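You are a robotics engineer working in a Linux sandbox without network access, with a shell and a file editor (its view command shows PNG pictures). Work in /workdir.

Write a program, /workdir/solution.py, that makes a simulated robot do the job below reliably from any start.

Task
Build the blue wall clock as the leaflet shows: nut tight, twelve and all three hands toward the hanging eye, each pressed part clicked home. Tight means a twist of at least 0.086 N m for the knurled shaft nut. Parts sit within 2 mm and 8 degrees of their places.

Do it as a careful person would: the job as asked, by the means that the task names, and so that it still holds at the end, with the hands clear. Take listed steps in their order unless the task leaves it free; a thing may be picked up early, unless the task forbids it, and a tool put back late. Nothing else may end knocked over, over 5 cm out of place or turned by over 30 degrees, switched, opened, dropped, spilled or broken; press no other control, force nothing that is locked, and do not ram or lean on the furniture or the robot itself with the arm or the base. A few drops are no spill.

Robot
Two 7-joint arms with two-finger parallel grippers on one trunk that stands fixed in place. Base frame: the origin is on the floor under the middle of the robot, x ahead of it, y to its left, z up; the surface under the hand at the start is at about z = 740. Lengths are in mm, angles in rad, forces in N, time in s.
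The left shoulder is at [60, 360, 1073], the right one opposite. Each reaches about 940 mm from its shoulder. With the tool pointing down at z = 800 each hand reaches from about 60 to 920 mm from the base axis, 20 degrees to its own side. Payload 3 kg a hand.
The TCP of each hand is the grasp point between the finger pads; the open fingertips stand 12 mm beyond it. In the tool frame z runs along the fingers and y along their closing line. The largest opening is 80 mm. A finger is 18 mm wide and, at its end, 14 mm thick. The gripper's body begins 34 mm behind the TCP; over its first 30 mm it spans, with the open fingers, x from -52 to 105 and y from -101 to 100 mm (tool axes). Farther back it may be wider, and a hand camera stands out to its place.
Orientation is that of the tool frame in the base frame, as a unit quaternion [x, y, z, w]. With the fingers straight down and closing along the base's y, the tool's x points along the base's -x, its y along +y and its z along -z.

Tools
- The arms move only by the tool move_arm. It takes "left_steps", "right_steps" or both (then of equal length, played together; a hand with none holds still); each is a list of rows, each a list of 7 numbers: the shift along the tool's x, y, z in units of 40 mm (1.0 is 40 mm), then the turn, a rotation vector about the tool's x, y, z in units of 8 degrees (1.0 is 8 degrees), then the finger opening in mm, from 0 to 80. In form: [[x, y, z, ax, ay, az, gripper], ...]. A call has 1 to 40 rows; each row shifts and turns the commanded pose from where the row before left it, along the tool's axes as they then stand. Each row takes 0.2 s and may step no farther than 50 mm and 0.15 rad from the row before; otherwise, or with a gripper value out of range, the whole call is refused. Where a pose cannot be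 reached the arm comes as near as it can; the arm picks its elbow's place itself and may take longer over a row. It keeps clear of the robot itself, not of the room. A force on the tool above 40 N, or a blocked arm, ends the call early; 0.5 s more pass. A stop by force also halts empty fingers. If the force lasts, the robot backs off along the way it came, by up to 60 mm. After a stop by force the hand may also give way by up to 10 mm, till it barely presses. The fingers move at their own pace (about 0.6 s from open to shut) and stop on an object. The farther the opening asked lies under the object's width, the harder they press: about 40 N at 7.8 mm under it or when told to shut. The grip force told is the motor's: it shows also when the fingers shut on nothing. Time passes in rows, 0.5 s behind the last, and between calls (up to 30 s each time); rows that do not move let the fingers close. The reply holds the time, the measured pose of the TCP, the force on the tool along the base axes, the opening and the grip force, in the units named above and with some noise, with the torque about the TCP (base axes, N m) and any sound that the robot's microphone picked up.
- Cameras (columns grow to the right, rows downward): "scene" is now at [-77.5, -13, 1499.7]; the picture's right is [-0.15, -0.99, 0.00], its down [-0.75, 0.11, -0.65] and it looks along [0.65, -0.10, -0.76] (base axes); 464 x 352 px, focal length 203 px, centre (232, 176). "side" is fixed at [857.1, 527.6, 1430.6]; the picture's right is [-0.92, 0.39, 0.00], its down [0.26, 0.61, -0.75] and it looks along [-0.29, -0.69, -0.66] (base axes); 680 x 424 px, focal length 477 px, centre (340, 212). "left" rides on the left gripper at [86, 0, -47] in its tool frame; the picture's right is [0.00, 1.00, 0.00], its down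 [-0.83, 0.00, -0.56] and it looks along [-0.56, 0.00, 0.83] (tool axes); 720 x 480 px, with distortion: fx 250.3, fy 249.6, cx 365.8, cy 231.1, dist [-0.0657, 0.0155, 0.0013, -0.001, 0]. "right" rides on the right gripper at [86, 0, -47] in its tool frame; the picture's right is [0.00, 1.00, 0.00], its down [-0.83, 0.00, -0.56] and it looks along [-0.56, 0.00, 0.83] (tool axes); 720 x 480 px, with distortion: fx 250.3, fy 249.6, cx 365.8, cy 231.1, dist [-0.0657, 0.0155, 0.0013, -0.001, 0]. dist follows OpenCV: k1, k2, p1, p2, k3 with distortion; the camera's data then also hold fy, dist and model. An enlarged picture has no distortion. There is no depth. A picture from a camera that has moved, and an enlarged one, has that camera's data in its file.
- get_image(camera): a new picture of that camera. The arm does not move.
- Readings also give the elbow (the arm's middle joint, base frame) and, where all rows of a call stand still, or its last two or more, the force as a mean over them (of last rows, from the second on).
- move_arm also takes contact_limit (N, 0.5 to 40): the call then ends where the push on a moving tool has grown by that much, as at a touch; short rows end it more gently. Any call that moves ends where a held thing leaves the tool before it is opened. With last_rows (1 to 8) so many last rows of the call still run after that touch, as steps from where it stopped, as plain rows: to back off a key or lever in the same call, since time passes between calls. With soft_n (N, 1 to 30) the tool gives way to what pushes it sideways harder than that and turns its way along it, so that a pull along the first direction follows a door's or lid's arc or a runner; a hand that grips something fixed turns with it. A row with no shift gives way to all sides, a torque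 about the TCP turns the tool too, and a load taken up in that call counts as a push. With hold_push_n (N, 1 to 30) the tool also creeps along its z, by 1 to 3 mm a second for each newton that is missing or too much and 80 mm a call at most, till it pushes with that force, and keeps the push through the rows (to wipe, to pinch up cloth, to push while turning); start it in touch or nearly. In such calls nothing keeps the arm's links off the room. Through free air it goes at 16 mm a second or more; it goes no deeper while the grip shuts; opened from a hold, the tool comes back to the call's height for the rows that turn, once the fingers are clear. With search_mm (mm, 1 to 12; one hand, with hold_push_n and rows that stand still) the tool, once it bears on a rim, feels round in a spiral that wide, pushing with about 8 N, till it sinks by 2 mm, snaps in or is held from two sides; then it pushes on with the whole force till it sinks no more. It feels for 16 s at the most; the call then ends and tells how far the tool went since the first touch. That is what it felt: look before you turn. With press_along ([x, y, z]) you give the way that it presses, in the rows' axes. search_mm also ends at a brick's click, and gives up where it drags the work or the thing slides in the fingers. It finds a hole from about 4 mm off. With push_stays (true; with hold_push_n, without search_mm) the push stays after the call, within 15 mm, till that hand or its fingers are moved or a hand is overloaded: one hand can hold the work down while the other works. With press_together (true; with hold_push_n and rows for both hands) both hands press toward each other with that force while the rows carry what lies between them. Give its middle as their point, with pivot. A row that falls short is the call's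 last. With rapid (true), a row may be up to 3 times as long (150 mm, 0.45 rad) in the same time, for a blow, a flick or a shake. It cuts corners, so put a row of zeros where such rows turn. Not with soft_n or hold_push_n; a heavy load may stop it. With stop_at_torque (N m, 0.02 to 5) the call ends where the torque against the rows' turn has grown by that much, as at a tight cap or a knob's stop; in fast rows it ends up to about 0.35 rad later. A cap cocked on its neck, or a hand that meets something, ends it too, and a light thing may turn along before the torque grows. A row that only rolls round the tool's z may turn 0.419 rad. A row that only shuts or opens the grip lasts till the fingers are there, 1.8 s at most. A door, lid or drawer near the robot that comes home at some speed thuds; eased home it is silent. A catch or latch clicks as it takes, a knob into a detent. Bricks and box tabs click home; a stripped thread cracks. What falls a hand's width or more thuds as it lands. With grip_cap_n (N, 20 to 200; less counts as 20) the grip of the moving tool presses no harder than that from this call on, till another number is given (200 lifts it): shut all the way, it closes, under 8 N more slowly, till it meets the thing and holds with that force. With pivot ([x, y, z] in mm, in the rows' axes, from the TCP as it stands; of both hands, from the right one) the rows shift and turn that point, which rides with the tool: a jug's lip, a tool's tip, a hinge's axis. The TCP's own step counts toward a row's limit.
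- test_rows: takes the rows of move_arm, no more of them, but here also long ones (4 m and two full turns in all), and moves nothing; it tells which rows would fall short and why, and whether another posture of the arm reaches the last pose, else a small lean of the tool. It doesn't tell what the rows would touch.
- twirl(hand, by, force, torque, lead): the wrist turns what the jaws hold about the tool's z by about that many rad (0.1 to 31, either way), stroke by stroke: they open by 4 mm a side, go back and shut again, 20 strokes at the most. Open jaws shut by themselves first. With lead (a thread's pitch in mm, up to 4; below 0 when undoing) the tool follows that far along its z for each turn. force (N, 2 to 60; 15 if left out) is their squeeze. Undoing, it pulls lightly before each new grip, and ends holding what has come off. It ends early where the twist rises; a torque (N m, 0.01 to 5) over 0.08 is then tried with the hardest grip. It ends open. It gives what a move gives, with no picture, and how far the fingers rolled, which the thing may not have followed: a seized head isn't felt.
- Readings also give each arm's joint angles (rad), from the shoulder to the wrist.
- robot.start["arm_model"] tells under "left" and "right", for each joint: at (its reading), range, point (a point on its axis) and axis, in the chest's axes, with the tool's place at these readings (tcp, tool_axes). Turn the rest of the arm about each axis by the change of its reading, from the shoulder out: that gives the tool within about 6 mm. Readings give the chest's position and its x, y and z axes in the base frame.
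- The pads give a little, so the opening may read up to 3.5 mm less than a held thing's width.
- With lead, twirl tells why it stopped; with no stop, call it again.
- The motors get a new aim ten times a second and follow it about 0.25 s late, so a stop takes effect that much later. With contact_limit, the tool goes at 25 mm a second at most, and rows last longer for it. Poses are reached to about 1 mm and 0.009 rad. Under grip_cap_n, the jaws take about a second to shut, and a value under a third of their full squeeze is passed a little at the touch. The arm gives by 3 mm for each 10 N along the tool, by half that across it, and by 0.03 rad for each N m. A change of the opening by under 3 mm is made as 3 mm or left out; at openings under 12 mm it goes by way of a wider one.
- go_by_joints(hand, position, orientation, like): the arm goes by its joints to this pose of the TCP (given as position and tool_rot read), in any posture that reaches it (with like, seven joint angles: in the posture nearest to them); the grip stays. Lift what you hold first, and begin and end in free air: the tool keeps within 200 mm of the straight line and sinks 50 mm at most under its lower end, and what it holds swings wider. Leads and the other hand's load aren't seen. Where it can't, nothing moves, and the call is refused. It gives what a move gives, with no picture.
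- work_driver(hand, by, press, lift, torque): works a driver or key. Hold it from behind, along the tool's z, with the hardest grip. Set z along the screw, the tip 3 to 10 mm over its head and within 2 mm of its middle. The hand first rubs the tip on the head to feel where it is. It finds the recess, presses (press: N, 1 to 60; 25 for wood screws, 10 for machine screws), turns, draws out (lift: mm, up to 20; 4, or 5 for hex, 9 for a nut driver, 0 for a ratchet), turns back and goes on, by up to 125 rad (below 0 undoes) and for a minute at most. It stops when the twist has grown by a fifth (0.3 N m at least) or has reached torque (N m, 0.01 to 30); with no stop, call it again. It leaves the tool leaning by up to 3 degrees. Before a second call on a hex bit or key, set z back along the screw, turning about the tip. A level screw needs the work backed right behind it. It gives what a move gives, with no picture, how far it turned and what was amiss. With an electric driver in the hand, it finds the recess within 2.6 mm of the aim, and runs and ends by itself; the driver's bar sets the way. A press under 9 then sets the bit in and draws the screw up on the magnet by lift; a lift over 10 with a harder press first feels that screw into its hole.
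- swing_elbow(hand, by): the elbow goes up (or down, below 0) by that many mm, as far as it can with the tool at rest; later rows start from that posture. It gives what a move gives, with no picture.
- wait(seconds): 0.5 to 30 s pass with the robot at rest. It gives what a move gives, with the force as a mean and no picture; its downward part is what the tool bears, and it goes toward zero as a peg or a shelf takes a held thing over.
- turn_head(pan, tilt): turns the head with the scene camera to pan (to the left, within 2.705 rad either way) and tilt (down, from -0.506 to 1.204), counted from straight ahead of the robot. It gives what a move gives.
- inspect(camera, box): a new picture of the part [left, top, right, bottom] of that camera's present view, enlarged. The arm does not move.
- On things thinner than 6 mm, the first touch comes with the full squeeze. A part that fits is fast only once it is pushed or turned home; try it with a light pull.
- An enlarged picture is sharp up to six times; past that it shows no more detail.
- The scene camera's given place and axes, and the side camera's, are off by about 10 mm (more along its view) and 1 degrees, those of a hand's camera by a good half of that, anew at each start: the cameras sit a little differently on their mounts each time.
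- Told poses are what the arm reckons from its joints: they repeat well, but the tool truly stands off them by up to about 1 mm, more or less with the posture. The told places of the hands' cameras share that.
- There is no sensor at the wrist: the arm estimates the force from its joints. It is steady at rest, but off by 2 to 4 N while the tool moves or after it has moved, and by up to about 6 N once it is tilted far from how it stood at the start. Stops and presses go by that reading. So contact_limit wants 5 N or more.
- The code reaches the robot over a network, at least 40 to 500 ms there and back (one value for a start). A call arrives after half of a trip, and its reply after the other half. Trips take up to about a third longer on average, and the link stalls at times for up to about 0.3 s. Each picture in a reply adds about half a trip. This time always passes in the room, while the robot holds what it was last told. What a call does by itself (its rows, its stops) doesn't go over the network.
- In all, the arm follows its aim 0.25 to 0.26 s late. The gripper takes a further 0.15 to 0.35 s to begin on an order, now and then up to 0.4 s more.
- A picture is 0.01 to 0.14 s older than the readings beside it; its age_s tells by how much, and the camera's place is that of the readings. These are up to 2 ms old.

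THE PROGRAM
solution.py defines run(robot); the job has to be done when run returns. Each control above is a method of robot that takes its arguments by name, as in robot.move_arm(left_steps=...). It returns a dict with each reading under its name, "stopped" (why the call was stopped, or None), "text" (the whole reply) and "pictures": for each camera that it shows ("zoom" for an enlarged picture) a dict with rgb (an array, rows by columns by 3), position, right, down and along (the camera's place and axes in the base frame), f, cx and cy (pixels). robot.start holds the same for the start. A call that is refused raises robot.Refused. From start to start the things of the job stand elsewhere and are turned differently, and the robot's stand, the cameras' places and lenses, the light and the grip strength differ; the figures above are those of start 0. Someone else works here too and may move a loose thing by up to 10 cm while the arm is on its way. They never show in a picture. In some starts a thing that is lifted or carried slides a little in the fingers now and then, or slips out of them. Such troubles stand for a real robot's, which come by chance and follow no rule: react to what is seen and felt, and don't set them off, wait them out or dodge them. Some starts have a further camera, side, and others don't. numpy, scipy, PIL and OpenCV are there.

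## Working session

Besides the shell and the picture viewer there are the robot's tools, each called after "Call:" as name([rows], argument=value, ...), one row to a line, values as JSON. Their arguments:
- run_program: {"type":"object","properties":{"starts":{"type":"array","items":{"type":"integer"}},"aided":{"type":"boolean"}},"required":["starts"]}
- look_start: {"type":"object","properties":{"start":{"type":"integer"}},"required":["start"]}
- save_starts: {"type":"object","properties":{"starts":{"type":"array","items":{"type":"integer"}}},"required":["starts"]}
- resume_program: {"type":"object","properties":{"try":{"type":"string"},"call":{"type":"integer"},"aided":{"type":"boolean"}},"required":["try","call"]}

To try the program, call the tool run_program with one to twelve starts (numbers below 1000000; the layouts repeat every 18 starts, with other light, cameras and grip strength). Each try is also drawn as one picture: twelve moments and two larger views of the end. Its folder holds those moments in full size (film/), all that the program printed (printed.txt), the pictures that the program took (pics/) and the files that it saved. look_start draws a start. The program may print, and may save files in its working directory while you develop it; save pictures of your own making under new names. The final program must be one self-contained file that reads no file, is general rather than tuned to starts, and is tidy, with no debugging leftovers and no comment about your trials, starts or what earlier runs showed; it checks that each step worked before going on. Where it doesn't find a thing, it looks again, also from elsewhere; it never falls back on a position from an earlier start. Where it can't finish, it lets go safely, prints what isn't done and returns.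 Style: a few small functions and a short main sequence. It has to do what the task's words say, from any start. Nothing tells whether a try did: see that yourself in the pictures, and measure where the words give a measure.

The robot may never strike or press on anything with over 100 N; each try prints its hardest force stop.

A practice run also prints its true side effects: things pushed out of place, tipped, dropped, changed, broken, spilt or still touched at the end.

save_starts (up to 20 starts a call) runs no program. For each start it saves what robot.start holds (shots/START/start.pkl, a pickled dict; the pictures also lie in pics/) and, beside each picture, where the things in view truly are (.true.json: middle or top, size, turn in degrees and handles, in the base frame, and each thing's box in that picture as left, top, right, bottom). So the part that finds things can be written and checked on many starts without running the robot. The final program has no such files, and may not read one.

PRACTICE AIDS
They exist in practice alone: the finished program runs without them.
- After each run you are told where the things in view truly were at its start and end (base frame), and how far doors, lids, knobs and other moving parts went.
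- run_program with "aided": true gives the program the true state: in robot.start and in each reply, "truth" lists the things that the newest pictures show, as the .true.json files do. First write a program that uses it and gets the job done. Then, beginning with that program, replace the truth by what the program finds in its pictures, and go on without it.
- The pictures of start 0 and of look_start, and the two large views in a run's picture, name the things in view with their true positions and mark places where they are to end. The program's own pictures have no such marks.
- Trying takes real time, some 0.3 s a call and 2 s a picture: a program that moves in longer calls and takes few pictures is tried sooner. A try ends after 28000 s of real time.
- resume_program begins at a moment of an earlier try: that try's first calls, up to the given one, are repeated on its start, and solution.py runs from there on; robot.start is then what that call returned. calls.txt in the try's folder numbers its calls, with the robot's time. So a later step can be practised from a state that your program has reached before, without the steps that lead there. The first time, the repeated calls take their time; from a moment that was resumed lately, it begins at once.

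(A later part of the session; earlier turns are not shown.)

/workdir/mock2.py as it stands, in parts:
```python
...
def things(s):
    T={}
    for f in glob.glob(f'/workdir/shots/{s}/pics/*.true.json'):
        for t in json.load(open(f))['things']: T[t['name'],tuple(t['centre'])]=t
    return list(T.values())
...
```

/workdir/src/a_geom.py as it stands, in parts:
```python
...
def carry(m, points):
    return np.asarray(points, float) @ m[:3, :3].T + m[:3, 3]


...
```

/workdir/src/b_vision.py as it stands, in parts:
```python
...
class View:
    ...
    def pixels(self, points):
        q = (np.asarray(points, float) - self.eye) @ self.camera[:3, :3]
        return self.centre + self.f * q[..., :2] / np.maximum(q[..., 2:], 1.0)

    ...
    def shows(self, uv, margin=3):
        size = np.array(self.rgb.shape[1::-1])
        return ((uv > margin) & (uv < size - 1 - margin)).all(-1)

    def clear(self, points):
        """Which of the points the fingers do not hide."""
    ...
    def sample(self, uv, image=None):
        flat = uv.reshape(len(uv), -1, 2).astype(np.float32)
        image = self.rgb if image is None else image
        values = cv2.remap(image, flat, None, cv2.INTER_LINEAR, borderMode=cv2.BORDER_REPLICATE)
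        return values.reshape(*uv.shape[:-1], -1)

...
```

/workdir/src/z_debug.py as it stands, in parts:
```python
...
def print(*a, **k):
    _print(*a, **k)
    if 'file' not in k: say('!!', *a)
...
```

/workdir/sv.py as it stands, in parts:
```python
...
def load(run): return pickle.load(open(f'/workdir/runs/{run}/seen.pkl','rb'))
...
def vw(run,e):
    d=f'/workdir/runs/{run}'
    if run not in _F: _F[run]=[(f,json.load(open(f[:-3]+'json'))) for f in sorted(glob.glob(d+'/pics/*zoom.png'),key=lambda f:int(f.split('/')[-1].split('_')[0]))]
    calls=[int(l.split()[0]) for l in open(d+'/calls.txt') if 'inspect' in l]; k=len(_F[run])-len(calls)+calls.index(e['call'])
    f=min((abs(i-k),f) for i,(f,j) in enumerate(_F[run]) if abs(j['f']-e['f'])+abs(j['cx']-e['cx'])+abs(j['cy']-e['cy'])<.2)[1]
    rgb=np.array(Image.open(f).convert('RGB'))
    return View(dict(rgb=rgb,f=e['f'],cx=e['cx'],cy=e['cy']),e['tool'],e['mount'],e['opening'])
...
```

View /tmp/a.png

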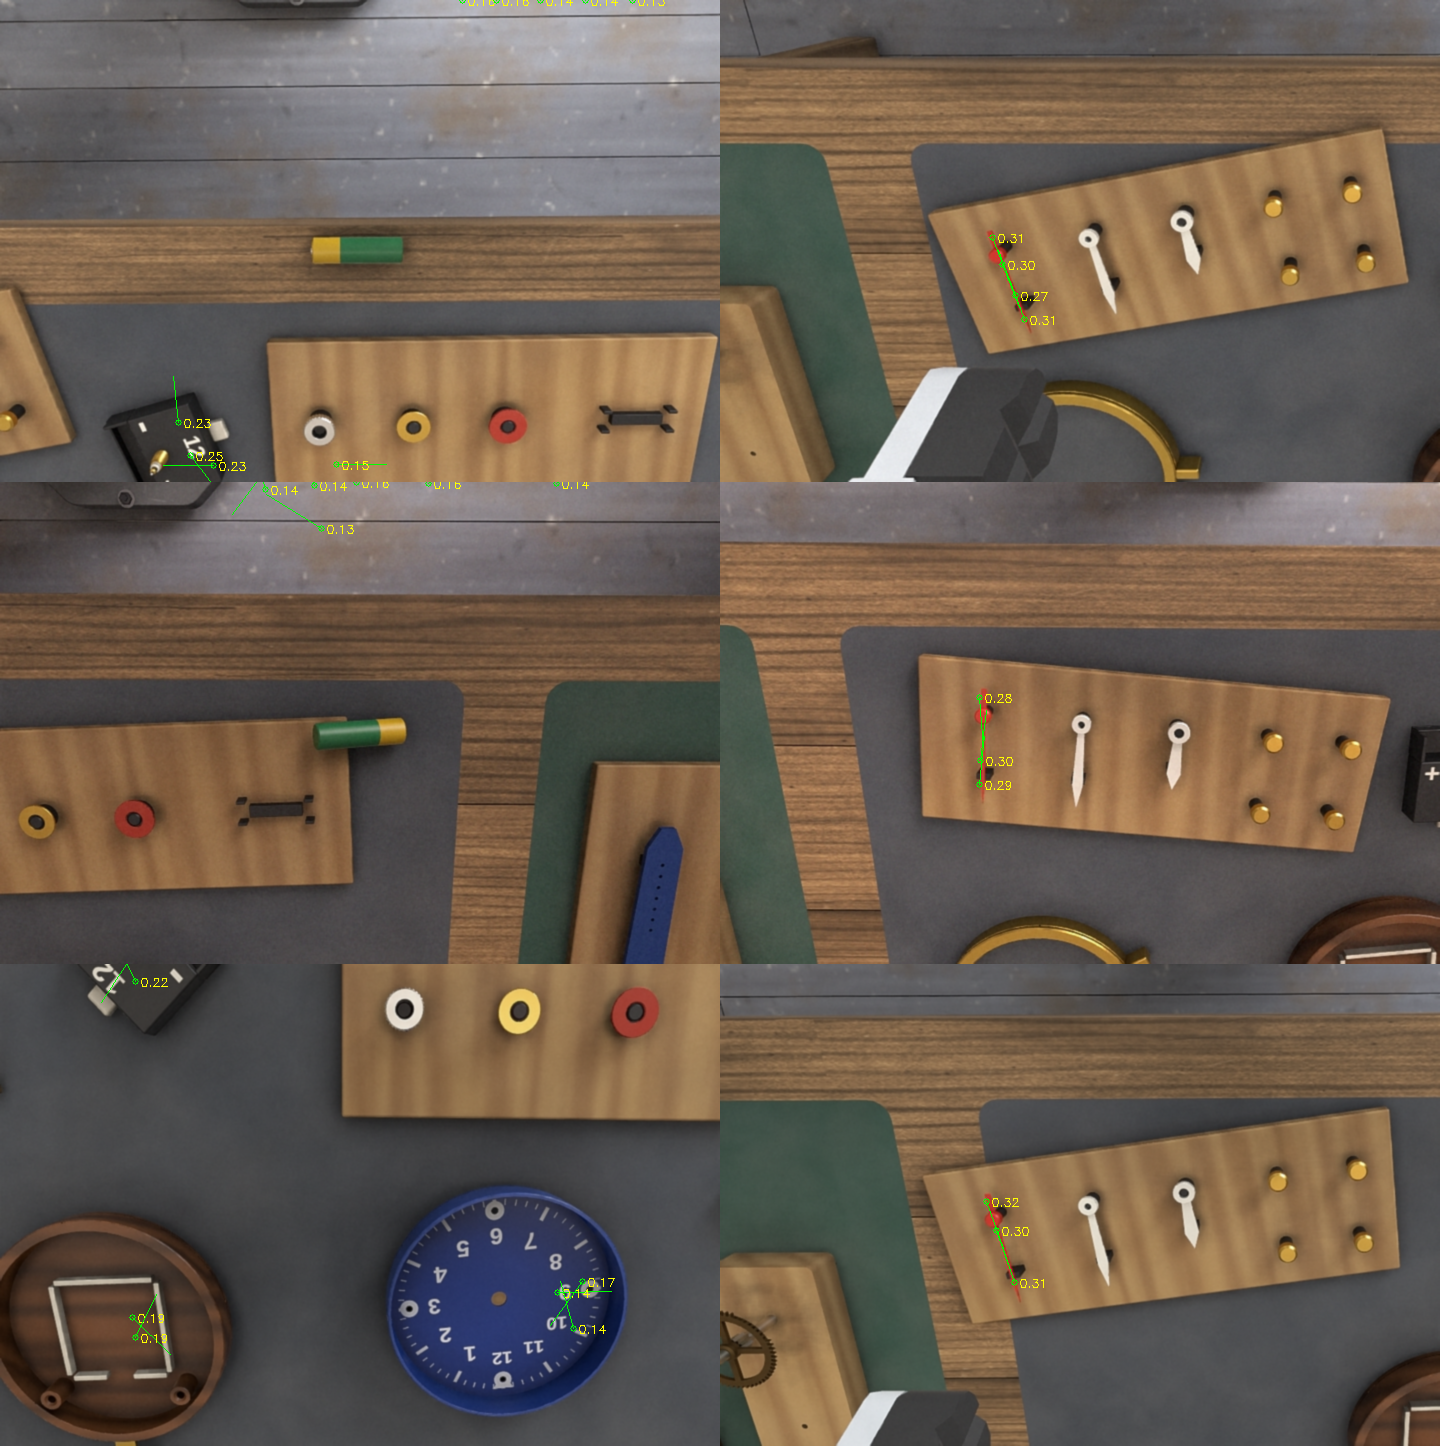

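```bash
cd /workdir && cat > t23.py <<'E'
from sv import *
def wides():
    for d in sorted(glob.glob('runs/015_start*')):
        run=d.split('/')[1]; s=int(run.split('start')[1]); T=things(s%18); S=load(run)
        F={}
        for e in S:
            if e['kind']=='seek' and e['agree']>.55: F[e['name']]=e['m']
        yield s,F,[(e,vw(run,e)) for e in S if e['kind']=='wide']
if __name__=='__main__':
  pts={'sweep hand':[(0,0,3.3),(0,20,.8)],'rubber washer':[(7.5,0,1.7)],'movement':[(-15,8,17.5),(0,33,14),(21,-4,17.5)],'case':[(45,0,5)],'brass washer':[(7,0,.6)],'stud at 3':[(0,0,0)],'battery':[(-8,0,7),(17,0,7)]}
  out=collections.defaultdict(list)
  for s,F,W in wides():
    for n,pp in pts.items():
      for q in pp:
        r=[]
        for e,v in W:
            x=carry(F[n],[q]); uv=v.pixels(x)
            if e['radius']==130 and v.shows(uv,30)[0] and v.clear(x)[0]:
                g=np.dstack(np.meshgrid(np.arange(0,130,3.),np.arange(-130,130,3.)))+e['centre'][:2]; u=v.pixels(np.dstack([g,np.full(g.shape[:2],750)])); L=np.log(v.sample(u)+6); grey=v.shows(u)&(np.ptp(L,axis=-1)<.2)
                l=np.log(v.sample(uv[None])+6)[0,0]; r.append((l[0]-l[1],l[2]-l[1],l.mean()-np.percentile(L[grey],40)))
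        if r: out[n,q].append(np.median(r,0).round(2).tolist())
  for k,v in out.items(): print(k,*v)
E
python3 t23.py
```

```text
('sweep hand', (0, 0, 3.3)) [1.2300000190734863, -0.18000000715255737, 0.03999999910593033] [1.149999976158142, -0.15000000596046448, 0.11999999731779099] [0.9399999976158142, -0.20000000298023224, 0.14000000059604645] [0.8199999928474426, -0.11999999731779099, 0.07000000029802322] [0.9599999785423279, -0.11999999731779099, 0.10999999940395355] [1.2899999618530273, -0.23999999463558197, 0.05999999865889549] [1.190000057220459, -0.17000000178813934, 0.03999999910593033] [1.1100000143051147, -0.17000000178813934, 0.09000000357627869]
('sweep hand', (0, 20, 0.8)) [0.9399999976158142, -0.2800000011920929, 0.10999999940395355] [0.8700000047683716, -0.27000001072883606, 0.20000000298023224] [0.7599999904632568, -0.33000001311302185, 0.17000000178813934] [0.6800000071525574, -0.25, 0.05999999865889549] [0.75, -0.23000000417232513, 0.10000000149011612] [1.059999942779541, -0.3499999940395355, 0.09000000357627869] [1.0099999904632568, -0.25999999046325684, 0.05000000074505806] [0.8299999833106995, -0.30000001192092896, 0.11999999731779099]
('rubber washer', (7.5, 0, 1.7)) [0.9599999785423279, -0.20000000298023224, 0.07999999821186066] [0.9900000095367432, -0.2199999988079071, -0.019999999552965164] [0.9700000286102295, -0.30000001192092896, -0.20999999344348907] [0.8799999952316284, -0.20999999344348907, -0.33000001311302185] [0.9399999976158142, -0.2199999988079071, -0.20000000298023224] [0.9599999785423279, -0.23999999463558197, -0.15000000596046448] [0.9300000071525574, -0.1899999976158142, 0.009999999776482582] [0.9399999976158142, -0.2199999988079071, -0.019999999552965164]
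('movement', (-15, 8, 17.5)) [0.05000000074505806, -0.03999999910593033, -0.28999999165534973] [0.07999999821186066, -0.05999999865889549, -0.27000001072883606] [0.11999999731779099, -0.15000000596046448, -0.17000000178813934] [0.029999999329447746, -0.07000000029802322, -0.2199999988079071] [0.07999999821186066, -0.05000000074505806, -0.20000000298023224] [0.05000000074505806, -0.05000000074505806, -0.5099999904632568] [0.05000000074505806, -0.029999999329447746, -0.2800000011920929] [0.019999999552965164, -0.05000000074505806, -0.25999999046325684]
('movement', (0, 33, 14)) [0.05999999865889549, -0.09000000357627869, 0.6000000238418579] [0.10999999940395355, -0.12999999523162842, 0.5799999833106995] [0.12999999523162842, -0.20000000298023224, 0.6800000071525574] [0.03999999910593033, -0.11999999731779099, 0.5199999809265137] [0.07999999821186066, -0.10000000149011612, 0.6499999761581421] [0.05000000074505806, -0.12999999523162842, 0.5] [0.05999999865889549, -0.10999999940395355, 0.5299999713897705] [0.019999999552965164, -0.10999999940395355, 0.75]
('movement', (21, -4, 17.5)) [0.03999999910593033, -0.07000000029802322, 1.0] [0.07999999821186066, -0.07000000029802322, 0.8600000143051147] [0.09000000357627869, -0.17000000178813934, 0.8999999761581421] [0.019999999552965164, -0.10000000149011612, 0.7599999904632568] [0.05000000074505806, -0.07999999821186066, 0.7599999904632568] [0.029999999329447746, -0.09000000357627869, 0.9599999785423279] [0.029999999329447746, -0.07000000029802322, 0.8600000143051147] [0.019999999552965164, -0.09000000357627869, 0.9300000071525574]
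('case', (45, 0, 5)) [0.38999998569488525, -0.3199999928474426, -0.09000000357627869] [0.4300000071525574, -0.3100000023841858, -0.05000000074505806] [0.4399999976158142, -0.38999998569488525, -0.009999999776482582] [0.23000000417232513, -0.1899999976158142, 0.30000001192092896] [0.3100000023841858, -0.1899999976158142, 0.12999999523162842] [0.4099999964237213, -0.4000000059604645, -0.019999999552965164] [0.3700000047683716, -0.28999999165534973, -0.07000000029802322] [0.3700000047683716, -0.36000001430511475, -0.1599999964237213]
('brass washer', (7, 0, 0.6)) [0.25, -0.800000011920929, 0.5299999713897705] [0.3100000023841858, -0.8399999737739563, 0.46000000834465027] [0.20999999344348907, -0.8600000143051147, 0.6399999856948853] [0.10000000149011612, -0.6700000166893005, 0.6399999856948853] [0.14000000059604645, -0.6000000238418579, 0.7200000286102295] [0.25999999046325684, -0.8100000023841858, 0.5199999809265137] [0.25, -0.8100000023841858, 0.5400000214576721] [0.23000000417232513, -0.8199999928474426, 0.5699999928474426]
('stud at 3', (0, 0, 0)) [0.25, -0.8100000023841858, 0.5199999809265137] [0.3199999928474426, -0.8399999737739563, 0.3499999940395355] [0.1599999964237213, -0.8700000047683716, 0.6399999856948853] [0.14000000059604645, -0.6899999976158142, 0.6100000143051147] [0.23000000417232513, -0.7799999713897705, 0.47999998927116394] [0.25, -0.8199999928474426, 0.4399999976158142] [0.25, -0.8100000023841858, 0.4300000071525574] [0.25999999046325684, -0.8299999833106995, 0.3499999940395355]
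('battery', (-8, 0, 7)) [-0.4300000071525574, -0.33000001311302185, 0.1599999964237213] [-0.5799999833106995, -0.4300000071525574, 0.10000000149011612] [-0.3700000047683716, -0.44999998807907104, -0.12999999523162842] [-0.46000000834465027, -0.3799999952316284, -0.029999999329447746] [-0.30000001192092896, -0.28999999165534973, 0.15000000596046448] [-0.4000000059604645, -0.3400000035762787, 0.11999999731779099] [-0.6200000047683716, -0.41999998688697815, 0.11999999731779099] [-0.44999998807907104, -0.3400000035762787, 0.28999999165534973]
('battery', (17, 0, 7)) [0.2199999988079071, -0.8899999856948853, 0.49000000953674316] [0.25999999046325684, -1.2400000095367432, 0.3700000047683716] [0.30000001192092896, -1.1200000047683716, 0.3400000035762787] [0.20000000298023224, -0.800000011920929, 0.41999998688697815] [0.23999999463558197, -0.75, 0.4099999964237213] [0.23999999463558197, -0.8799999952316284, 0.47999998927116394] [0.23000000417232513, -1.149999976158142, 0.46000000834465027] [0.20000000298023224, -0.9800000190734863, 0.5400000214576721]
```

```bash
cd /workdir; ls; wc -l src/*
```

```text
__pycache__
base.py
dev.py
dialcal.pkl
dialmarks.pkl
dialmarks2.pkl
e1.py
fing.pkl
lay.py
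lg.sh
lib.py
mk.sh
mock.py
mock2.py
mont.py
mounts.pkl
mx.sh
old
ov.py
pics
reach.py
runs
shots
solution.py
src
start0
sv.py
t1.py
t10.py
t11.py
t12.py
t13.py
t14.py
t15.py
t16.py
t17.py
t18.py
t19.py
t2.py
t20.py
t21.py
t22.py
t23.py
t3.py
t4.py
t5.py
t6.py
t7.py
t8.py
t9.py
x1.py
x2.py
x3.py
x4.py
x5.py
x6.py
xh.py
y1.py
   71 src/a_geom.py
  189 src/b_vision.py
   47 src/b_where.py
  112 src/c_models.py
   94 src/c_parts.py
  163 src/d_arm.py
  151 src/e_bench.py
  211 src/f_steps.py
  109 src/z_debug.py
 1147 total
```

```bash
cd /workdir; cat src/a_geom.py src/b_vision.py src/b_where.py
```

```text
"""Builds the blue wall clock as its leaflet shows.

Each part is found roughly by its colour and then exactly by fitting a model of its edges to an
enlarged picture of a hand camera. The same fit on the fingers tells how that camera is mounted.
Lengths are in mm, angles in degrees, poses are 4 x 4 matrices. A part's own frame has z up and
y toward twelve o'clock.
"""
import collections
import dataclasses
import itertools
import math
import re

import cv2
import numpy as np
from scipy import ndimage
from scipy.spatial.transform import Rotation


class Trouble(Exception):
    """A step did not work."""


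class Missing(Trouble):
    """A part is not where it was."""


# ---------------------------------------------------------------- poses

def pose(x=0.0, y=0.0, z=0.0, yaw=0.0, pitch=0.0, roll=0.0):
    m = np.eye(4)
    m[:3, :3] = Rotation.from_euler('ZYX', [yaw, pitch, roll], degrees=True).as_matrix()
    m[:3, 3] = x, y, z
    return m


inv = np.linalg.inv
norm = np.linalg.norm


def carry(m, points):
    return np.asarray(points, float) @ m[:3, :3].T + m[:3, 3]


def wrap(angle, period=360.0):
    return (angle + period / 2) % period - period / 2


def yaw_of(m):
    return math.degrees(math.atan2(-m[0, 1], m[1, 1]))


def lean_of(m):
    return math.degrees(math.acos(min(1.0, abs(m[2, 2]))))


def level(m):
    return pose(*m[:3, 3], yaw_of(m))


def unrolled(m):
    return pose(*m[:3, 3], math.degrees(math.atan2(m[1, 0], m[0, 0])), -math.degrees(math.asin(m[2, 0])))


def raised(m, dz):
    return pose(z=dz) @ m


def tool_down(point, yaw):
    """The tool pose at a point with the fingers down; at yaw 0 its camera looks ahead."""
    return pose(*point, yaw, 180)


# ---------------------------------------------------------------- edge models and their fit
# A model is an array with a row for each point of an edge: place, tangent, and the colour that
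# the left of the tangent has more of than the right (ANY: unknown).

ANY = (0.0, 0.0, 0.0)
LIGHT = (0.58, 0.58, 0.58)
DARK = (-0.58, -0.58, -0.58)
PALE = (0.2, 0.5, 0.85)
RED = (0.75, -0.45, -0.45)
GREEN = (-0.7, 0.7, 0.0)
GOLD = (0.7, 0.45, -0.55)


def line(a, b, colour=ANY, gap=1.0):
    a, b = np.array(a, float), np.array(b, float)
    n = max(2, round(norm(b - a) / gap))
    places = a + np.outer(np.linspace(0.12, 0.88, n), b - a)
    return np.c_[places, np.tile([*(b - a) / norm(b - a), *colour], (n, 1))]


def outline(corners, z, colour=ANY, gap=1.0):
    """A level polygon, its corners counter-clockwise; the colour is that of its inside."""
    pairs = zip(corners, [*corners[1:], corners[0]])
    return np.vstack([line((*a, z), (*b, z), colour, gap) for a, b in pairs])


def circle(radius, z, colour=ANY, n=40, at=(0, 0), middle=0.0, span=360.0):
    """A level circle, or an arc about the direction middle; the colour is that of its inside."""
    a = np.radians(middle + span * ((np.arange(n) + 0.5) / n - 0.5))
    c, s = np.cos(a), np.sin(a)
    return np.c_[at[0] + radius * c, at[1] + radius * s, np.full(n, z), -s, c, np.zeros(n),
                 np.tile(colour, (n, 1))]


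def bearing(eye, at=(0, 0)):
    return math.degrees(math.atan2(eye[1] - at[1], eye[0] - at[0]))


def disc(radius, bottom, top, eye, colour, n=16):
    """The outline of an upright cylinder as seen from the eye."""
    return np.vstack([circle(radius, top, colour, n, middle=bearing(eye) + 180, span=165),
                      circle(radius, bottom, colour, n, middle=bearing(eye), span=165)])


def mirrored(edges):
    """The edges and their image across the y axis."""
    return np.vstack([edges, edges * [-1, 1, 1, 1, -1, -1, 1, 1, 1]])


def placed(m, edges):
    return np.c_[carry(m, edges[:, :3]), edges[:, 3:6] @ m[:3, :3].T, edges[:, 6:]]


class View:
    """A picture without distortion, taken from the hand at a pose of the tool."""

    def __init__(self, picture, tool, mount, opening=None):
        self.rgb = cv2.GaussianBlur(picture['rgb'].astype(np.float32), (0, 0), 0.7)
        self.f = picture['f']
        self.centre = np.array([picture['cx'], picture['cy']]) - 0.5
        self.camera = tool @ mount
        self.eye = self.camera[:3, 3]
        self.tool, self.opening = tool, opening

    def pixels(self, points):
        q = (np.asarray(points, float) - self.eye) @ self.camera[:3, :3]
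        return self.centre + self.f * q[..., :2] / np.maximum(q[..., 2:], 1.0)

    def scale(self, point):
        """Pixels to the mm at a point."""
        return self.f / max(20.0, (point - self.eye) @ self.camera[:3, 2])

    def shows(self, uv, margin=3):
        size = np.array(self.rgb.shape[1::-1])
        return ((uv > margin) & (uv < size - 1 - margin)).all(-1)

    def clear(self, points):
        """Which of the points the fingers do not hide."""
        if self.opening is None:
            return np.ones(len(points), bool)
        eye, points = carry(inv(self.tool), self.eye), carry(inv(self.tool), points)
        hidden = np.zeros(len(points), bool)
        for x in (9, 3, -3, -9):
            share = (x - eye[0]) / np.minimum(points[:, 0] - eye[0], -1e-3)
            _, y, z = (eye + share[:, None] * (points - eye)).T
            beside = np.abs(y) - self.opening / 2
            hidden |= (share < 1.01) & (z < 12.5) & (beside > -0.4) & (beside < 15.5 + (-6 - z).clip(0) * 0.8)
        return ~hidden

    def sample(self, uv, image=None):
        flat = uv.reshape(len(uv), -1, 2).astype(np.float32)
        image = self.rgb if image is None else image
        values = cv2.remap(image, flat, None, cv2.INTER_LINEAR, borderMode=cv2.BORDER_REPLICATE)
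        return values.reshape(*uv.shape[:-1], -1)

    def edges(self, model, m):
        """The edges of a model at a pose that the picture can show."""
        edges = placed(m, model(carry(inv(m), self.eye)))
        seen = self.clear(edges[:, :3]) & self.shows(self.pixels(edges[:, :3]))
        return edges[seen] if seen.mean() > 0.2 else edges

    def project(self, edges):
        """Pixels of the edge points, and the unit normals to the left of their tangents."""
        uv = self.pixels(edges[..., :3])
        along = self.pixels(edges[..., :3] + 0.05 * edges[..., 3:6]) - uv
        along /= norm(along, axis=-1, keepdims=True) + 1e-9
        return uv, along[..., ::-1] * [1, -1]

    def edge_offsets(self, edges, reach):
        """For each edge point: pixels to the picture's edge along its normal, and its strength."""
        uv, normal = self.project(edges)
        steps = np.arange(-math.ceil(reach) - 2, math.ceil(reach) + 3)
        across = uv[:, None] + steps[:, None] * normal[:, None]
        along = normal[:, None, ::-1] * [1, -1]
        profile = sum(self.sample(across + k * along) for k in (-2, 0, 2)) / 3
        rise = contrast(profile[:, 2:] - profile[:, :-2], edges[:, None, 6:])
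        before, peak, after = rise[:, :-2], rise[:, 1:-1], rise[:, 2:]
        merit = np.sqrt(peak.clip(0)) * np.exp(-0.7 * (steps[2:-2] / reach) ** 2)
        pick = np.arange(len(uv)), (merit * (peak >= before) * (peak >= after)).argmax(1)
        before, peak, after = before[pick], peak[pick], after[pick]
        fraction = 0.5 * (after - before) / np.maximum(2 * peak - before - after, 1e-3)
        strength = ((peak - 3) / 7).clip(0, 1) * (peak >= before) * (peak >= after) * self.shows(uv)
        return steps[2:-2][pick[1]] + fraction.clip(-1, 1), strength, uv, normal

    def scan(self, model, poses, step):
        """How well a model's edges lie on the picture's at each of many poses, a step apart."""
        blur = max(1.0, 0.45 * step * self.scale(poses[len(poses) // 2][:3, 3]))
        soft = cv2.GaussianBlur(self.rgb, (0, 0), blur) * blur * 2.5
        dv, du = np.gradient(soft, axis=(0, 1))
        scores = []
        for _, group in itertools.groupby(poses, key=lambda m: m[:3, :3].round(3).tobytes()):
            group = np.array(list(group))
            middle = group[len(group) // 2]
            edges = self.edges(model, middle)
            edges = edges[::1 + len(edges) // 160]
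            normal = self.project(edges)[1]
            uv = self.pixels(edges[:, :3] + (group[:, None, :3, 3] - middle[:3, 3]))
            rise = contrast(self.sample(uv, du) * normal[:, :1] + self.sample(uv, dv) * normal[:, 1:], edges[:, 6:])
            scores.append((rise / (np.abs(rise) + 25) * self.shows(uv)).mean(1))
        return np.concatenate(scores)


def contrast(change, colour):
    return np.where(colour.any(-1), (change * colour).sum(-1), 0.8 * norm(change, axis=-1))


def fit(sights, start, slack, reach=2.0):
    """Moves a pose till the models lie on the edges of their views; sights are (view, model).

    A model is a function of the camera's place in the part's frame. slack is how far the pose
    may be expected to move: x, y, z, and the turns about these. Returns the pose and the share
    of the edge points that the pictures bear out.
    """
    m, moved = start.copy(), np.zeros(6)
    prior = np.diag(1 / (np.r_[slack[:3], np.radians(slack[3:])] + 1e-5) ** 2)
    for shrink in (1, 1, 0.6, 0.6, 0.35, 0.35, 0.2, 0, 0, 0):
        rows, errors, weights, agree = [], [], [], []
        for view, model in sights:
            edges = view.edges(model, m)
            scale = view.scale(edges[:, :3].mean(0))
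            width = max(3.0, reach * shrink * scale)
            offset, strength, uv, normal = view.edge_offsets(edges, width)
            slope = np.stack([((view.pixels(edges[:, :3] + d) - uv) * normal).sum(1) * 100
                              for d in np.eye(3) / 100], 1)
            rows.append(np.c_[slope, np.cross(edges[:, :3] - m[:3, 3], slope)])
            errors.append(offset)
            weights.append(strength / (1 + (offset / (0.33 * width)) ** 2) ** 2 / (0.33 * width) ** 2)
            agree.append((strength > 0.3) & (np.abs(offset) < max(1.3, 0.12 * scale)))
        rows, errors, weights = np.vstack(rows), np.concatenate(errors), np.concatenate(weights)
        step = np.linalg.solve(rows.T * weights @ rows + prior, rows.T * weights @ errors - prior @ moved)
        moved += step
        m[:3, 3] += step[:3]
        m[:3, :3] = Rotation.from_rotvec(step[3:]).as_matrix() @ m[:3, :3]
    return m, np.concatenate(agree).mean()


def locate(sights, guess, within, slack, turns=(np.eye(4),), step=1.0):
    """Searches so many mm along x, y and z around a guess, with these turns, and fits the best."""
    axes = [np.arange(-round(w / step), round(w / step) + 1) * step for w in within]
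    shifts = np.array(list(itertools.product(*axes)))
    poses = np.repeat([guess @ turn for turn in turns], len(shifts), 0)
    poses[:, :3, 3] += np.tile(shifts, (len(turns), 1))
    tried = []
    for m in poses[np.argsort(-sum(view.scan(model, poses, step) for view, model in sights))[:200]]:
        if all(norm(m[:3, 3] - t[:3, 3]) > 2.1 * step or norm(m[:3, :3] - t[:3, :3]) > 0.3 for t in tried):
            tried.append(m)
    return max((fit(sights, m, slack, 1.5 * step) for m in tried[:4]), key=lambda found: found[1])


# ---------------------------------------------------------------- colour patches and their search
# A tint is log(red / green), log(blue / green) and the log of the brightness over the mat's.

BROWN = [(0.4, -0.28, -0.4)]
BLUE = [(-0.24, 0.61, -0.07)]
BLACK = [(0.05, -0.06, -0.65)]
LEAF = [(-0.5, -0.4, 0.1)]
SCARLET = [(0.85, -0.2, 0.15), (0.6, -0.15, 0.4)]
WHITE = [(0.05, -0.09, 0.95)]
BRASS = [(0.24, -0.8, 0.6), (0.05, -0.65, 0.9)]

Patch = collections.namedtuple('Patch', 'tints radius hole start end', defaults=(0, (0, 0), None))


def patch_weights(patch, points):
    """A patch is what lies within its radius of a point or line; it counts against its surroundings."""
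    way = np.subtract(patch.end or patch.start, patch.start)
    share = ((points - patch.start) @ way / max(way @ way, 1e-9)).clip(0, 1)
    distance = norm(points - patch.start - share[..., None] * way, axis=-1)
    inside = (distance >= patch.hole) & (distance <= patch.radius)
    around = (distance > patch.radius + 2) & (distance < patch.radius * 1.2 + 7) | (distance < patch.hole - 2)
    return inside / inside.sum() - around / around.sum()


def likely_poses(view, part, centre, radius):
    """Where a part's patches match the picture, within a radius of a centre and at its height: (score, pose)."""
    pitch = 1.0 if radius < 200 else 1.5
    grid = lambda half: np.dstack(np.meshgrid(*[np.arange(-(half // pitch), half // pitch + 1) * pitch] * 2))
    floor, window = grid(radius) + centre[:2], grid(part.size + 15)
    uv = view.pixels(np.dstack([floor, np.full(floor.shape[:2], centre[2] + part.top)]))
    logs, shown = np.log(view.sample(uv) + 6), view.shows(uv)
    grey = shown & (np.ptp(logs, axis=-1) < 0.2) & (floor[..., 0] > centre[0])
    usual = np.percentile(logs[grey], 40) if grey.any() else logs.mean()
    tints = np.dstack([logs[..., 0] - logs[..., 1], logs[..., 2] - logs[..., 1], logs.mean(-1) - usual])
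    alike = lambda tint: np.exp(-(((tints - tint) / (0.2, 0.25, 0.45)) ** 2).sum(-1)) * shown
    turns = np.arange(0, 360, 10 if len(part.patches) > 1 else 360)
    scores = 1.0
    for patch in part.patches:
        likeness = np.max([alike(tint) for tint in patch.tints], 0).astype(np.float32)
        kernels = [patch_weights(patch, window @ pose(yaw=turn)[:2, :2]) for turn in turns]
        matches = np.array([cv2.filter2D(likeness, -1, kernel) for kernel in kernels])
        scores = scores * (matches.clip(0) + 0.03) ** (1 / len(part.patches))
    best = scores.max(0)
    peaks = np.argwhere((best == ndimage.maximum_filter(best, 21)) & (best > 0.13))
    return [(best[i, j], pose(*floor[i, j], centre[2], turns[scores[:, i, j].argmax()])) for i, j in peaks]
```

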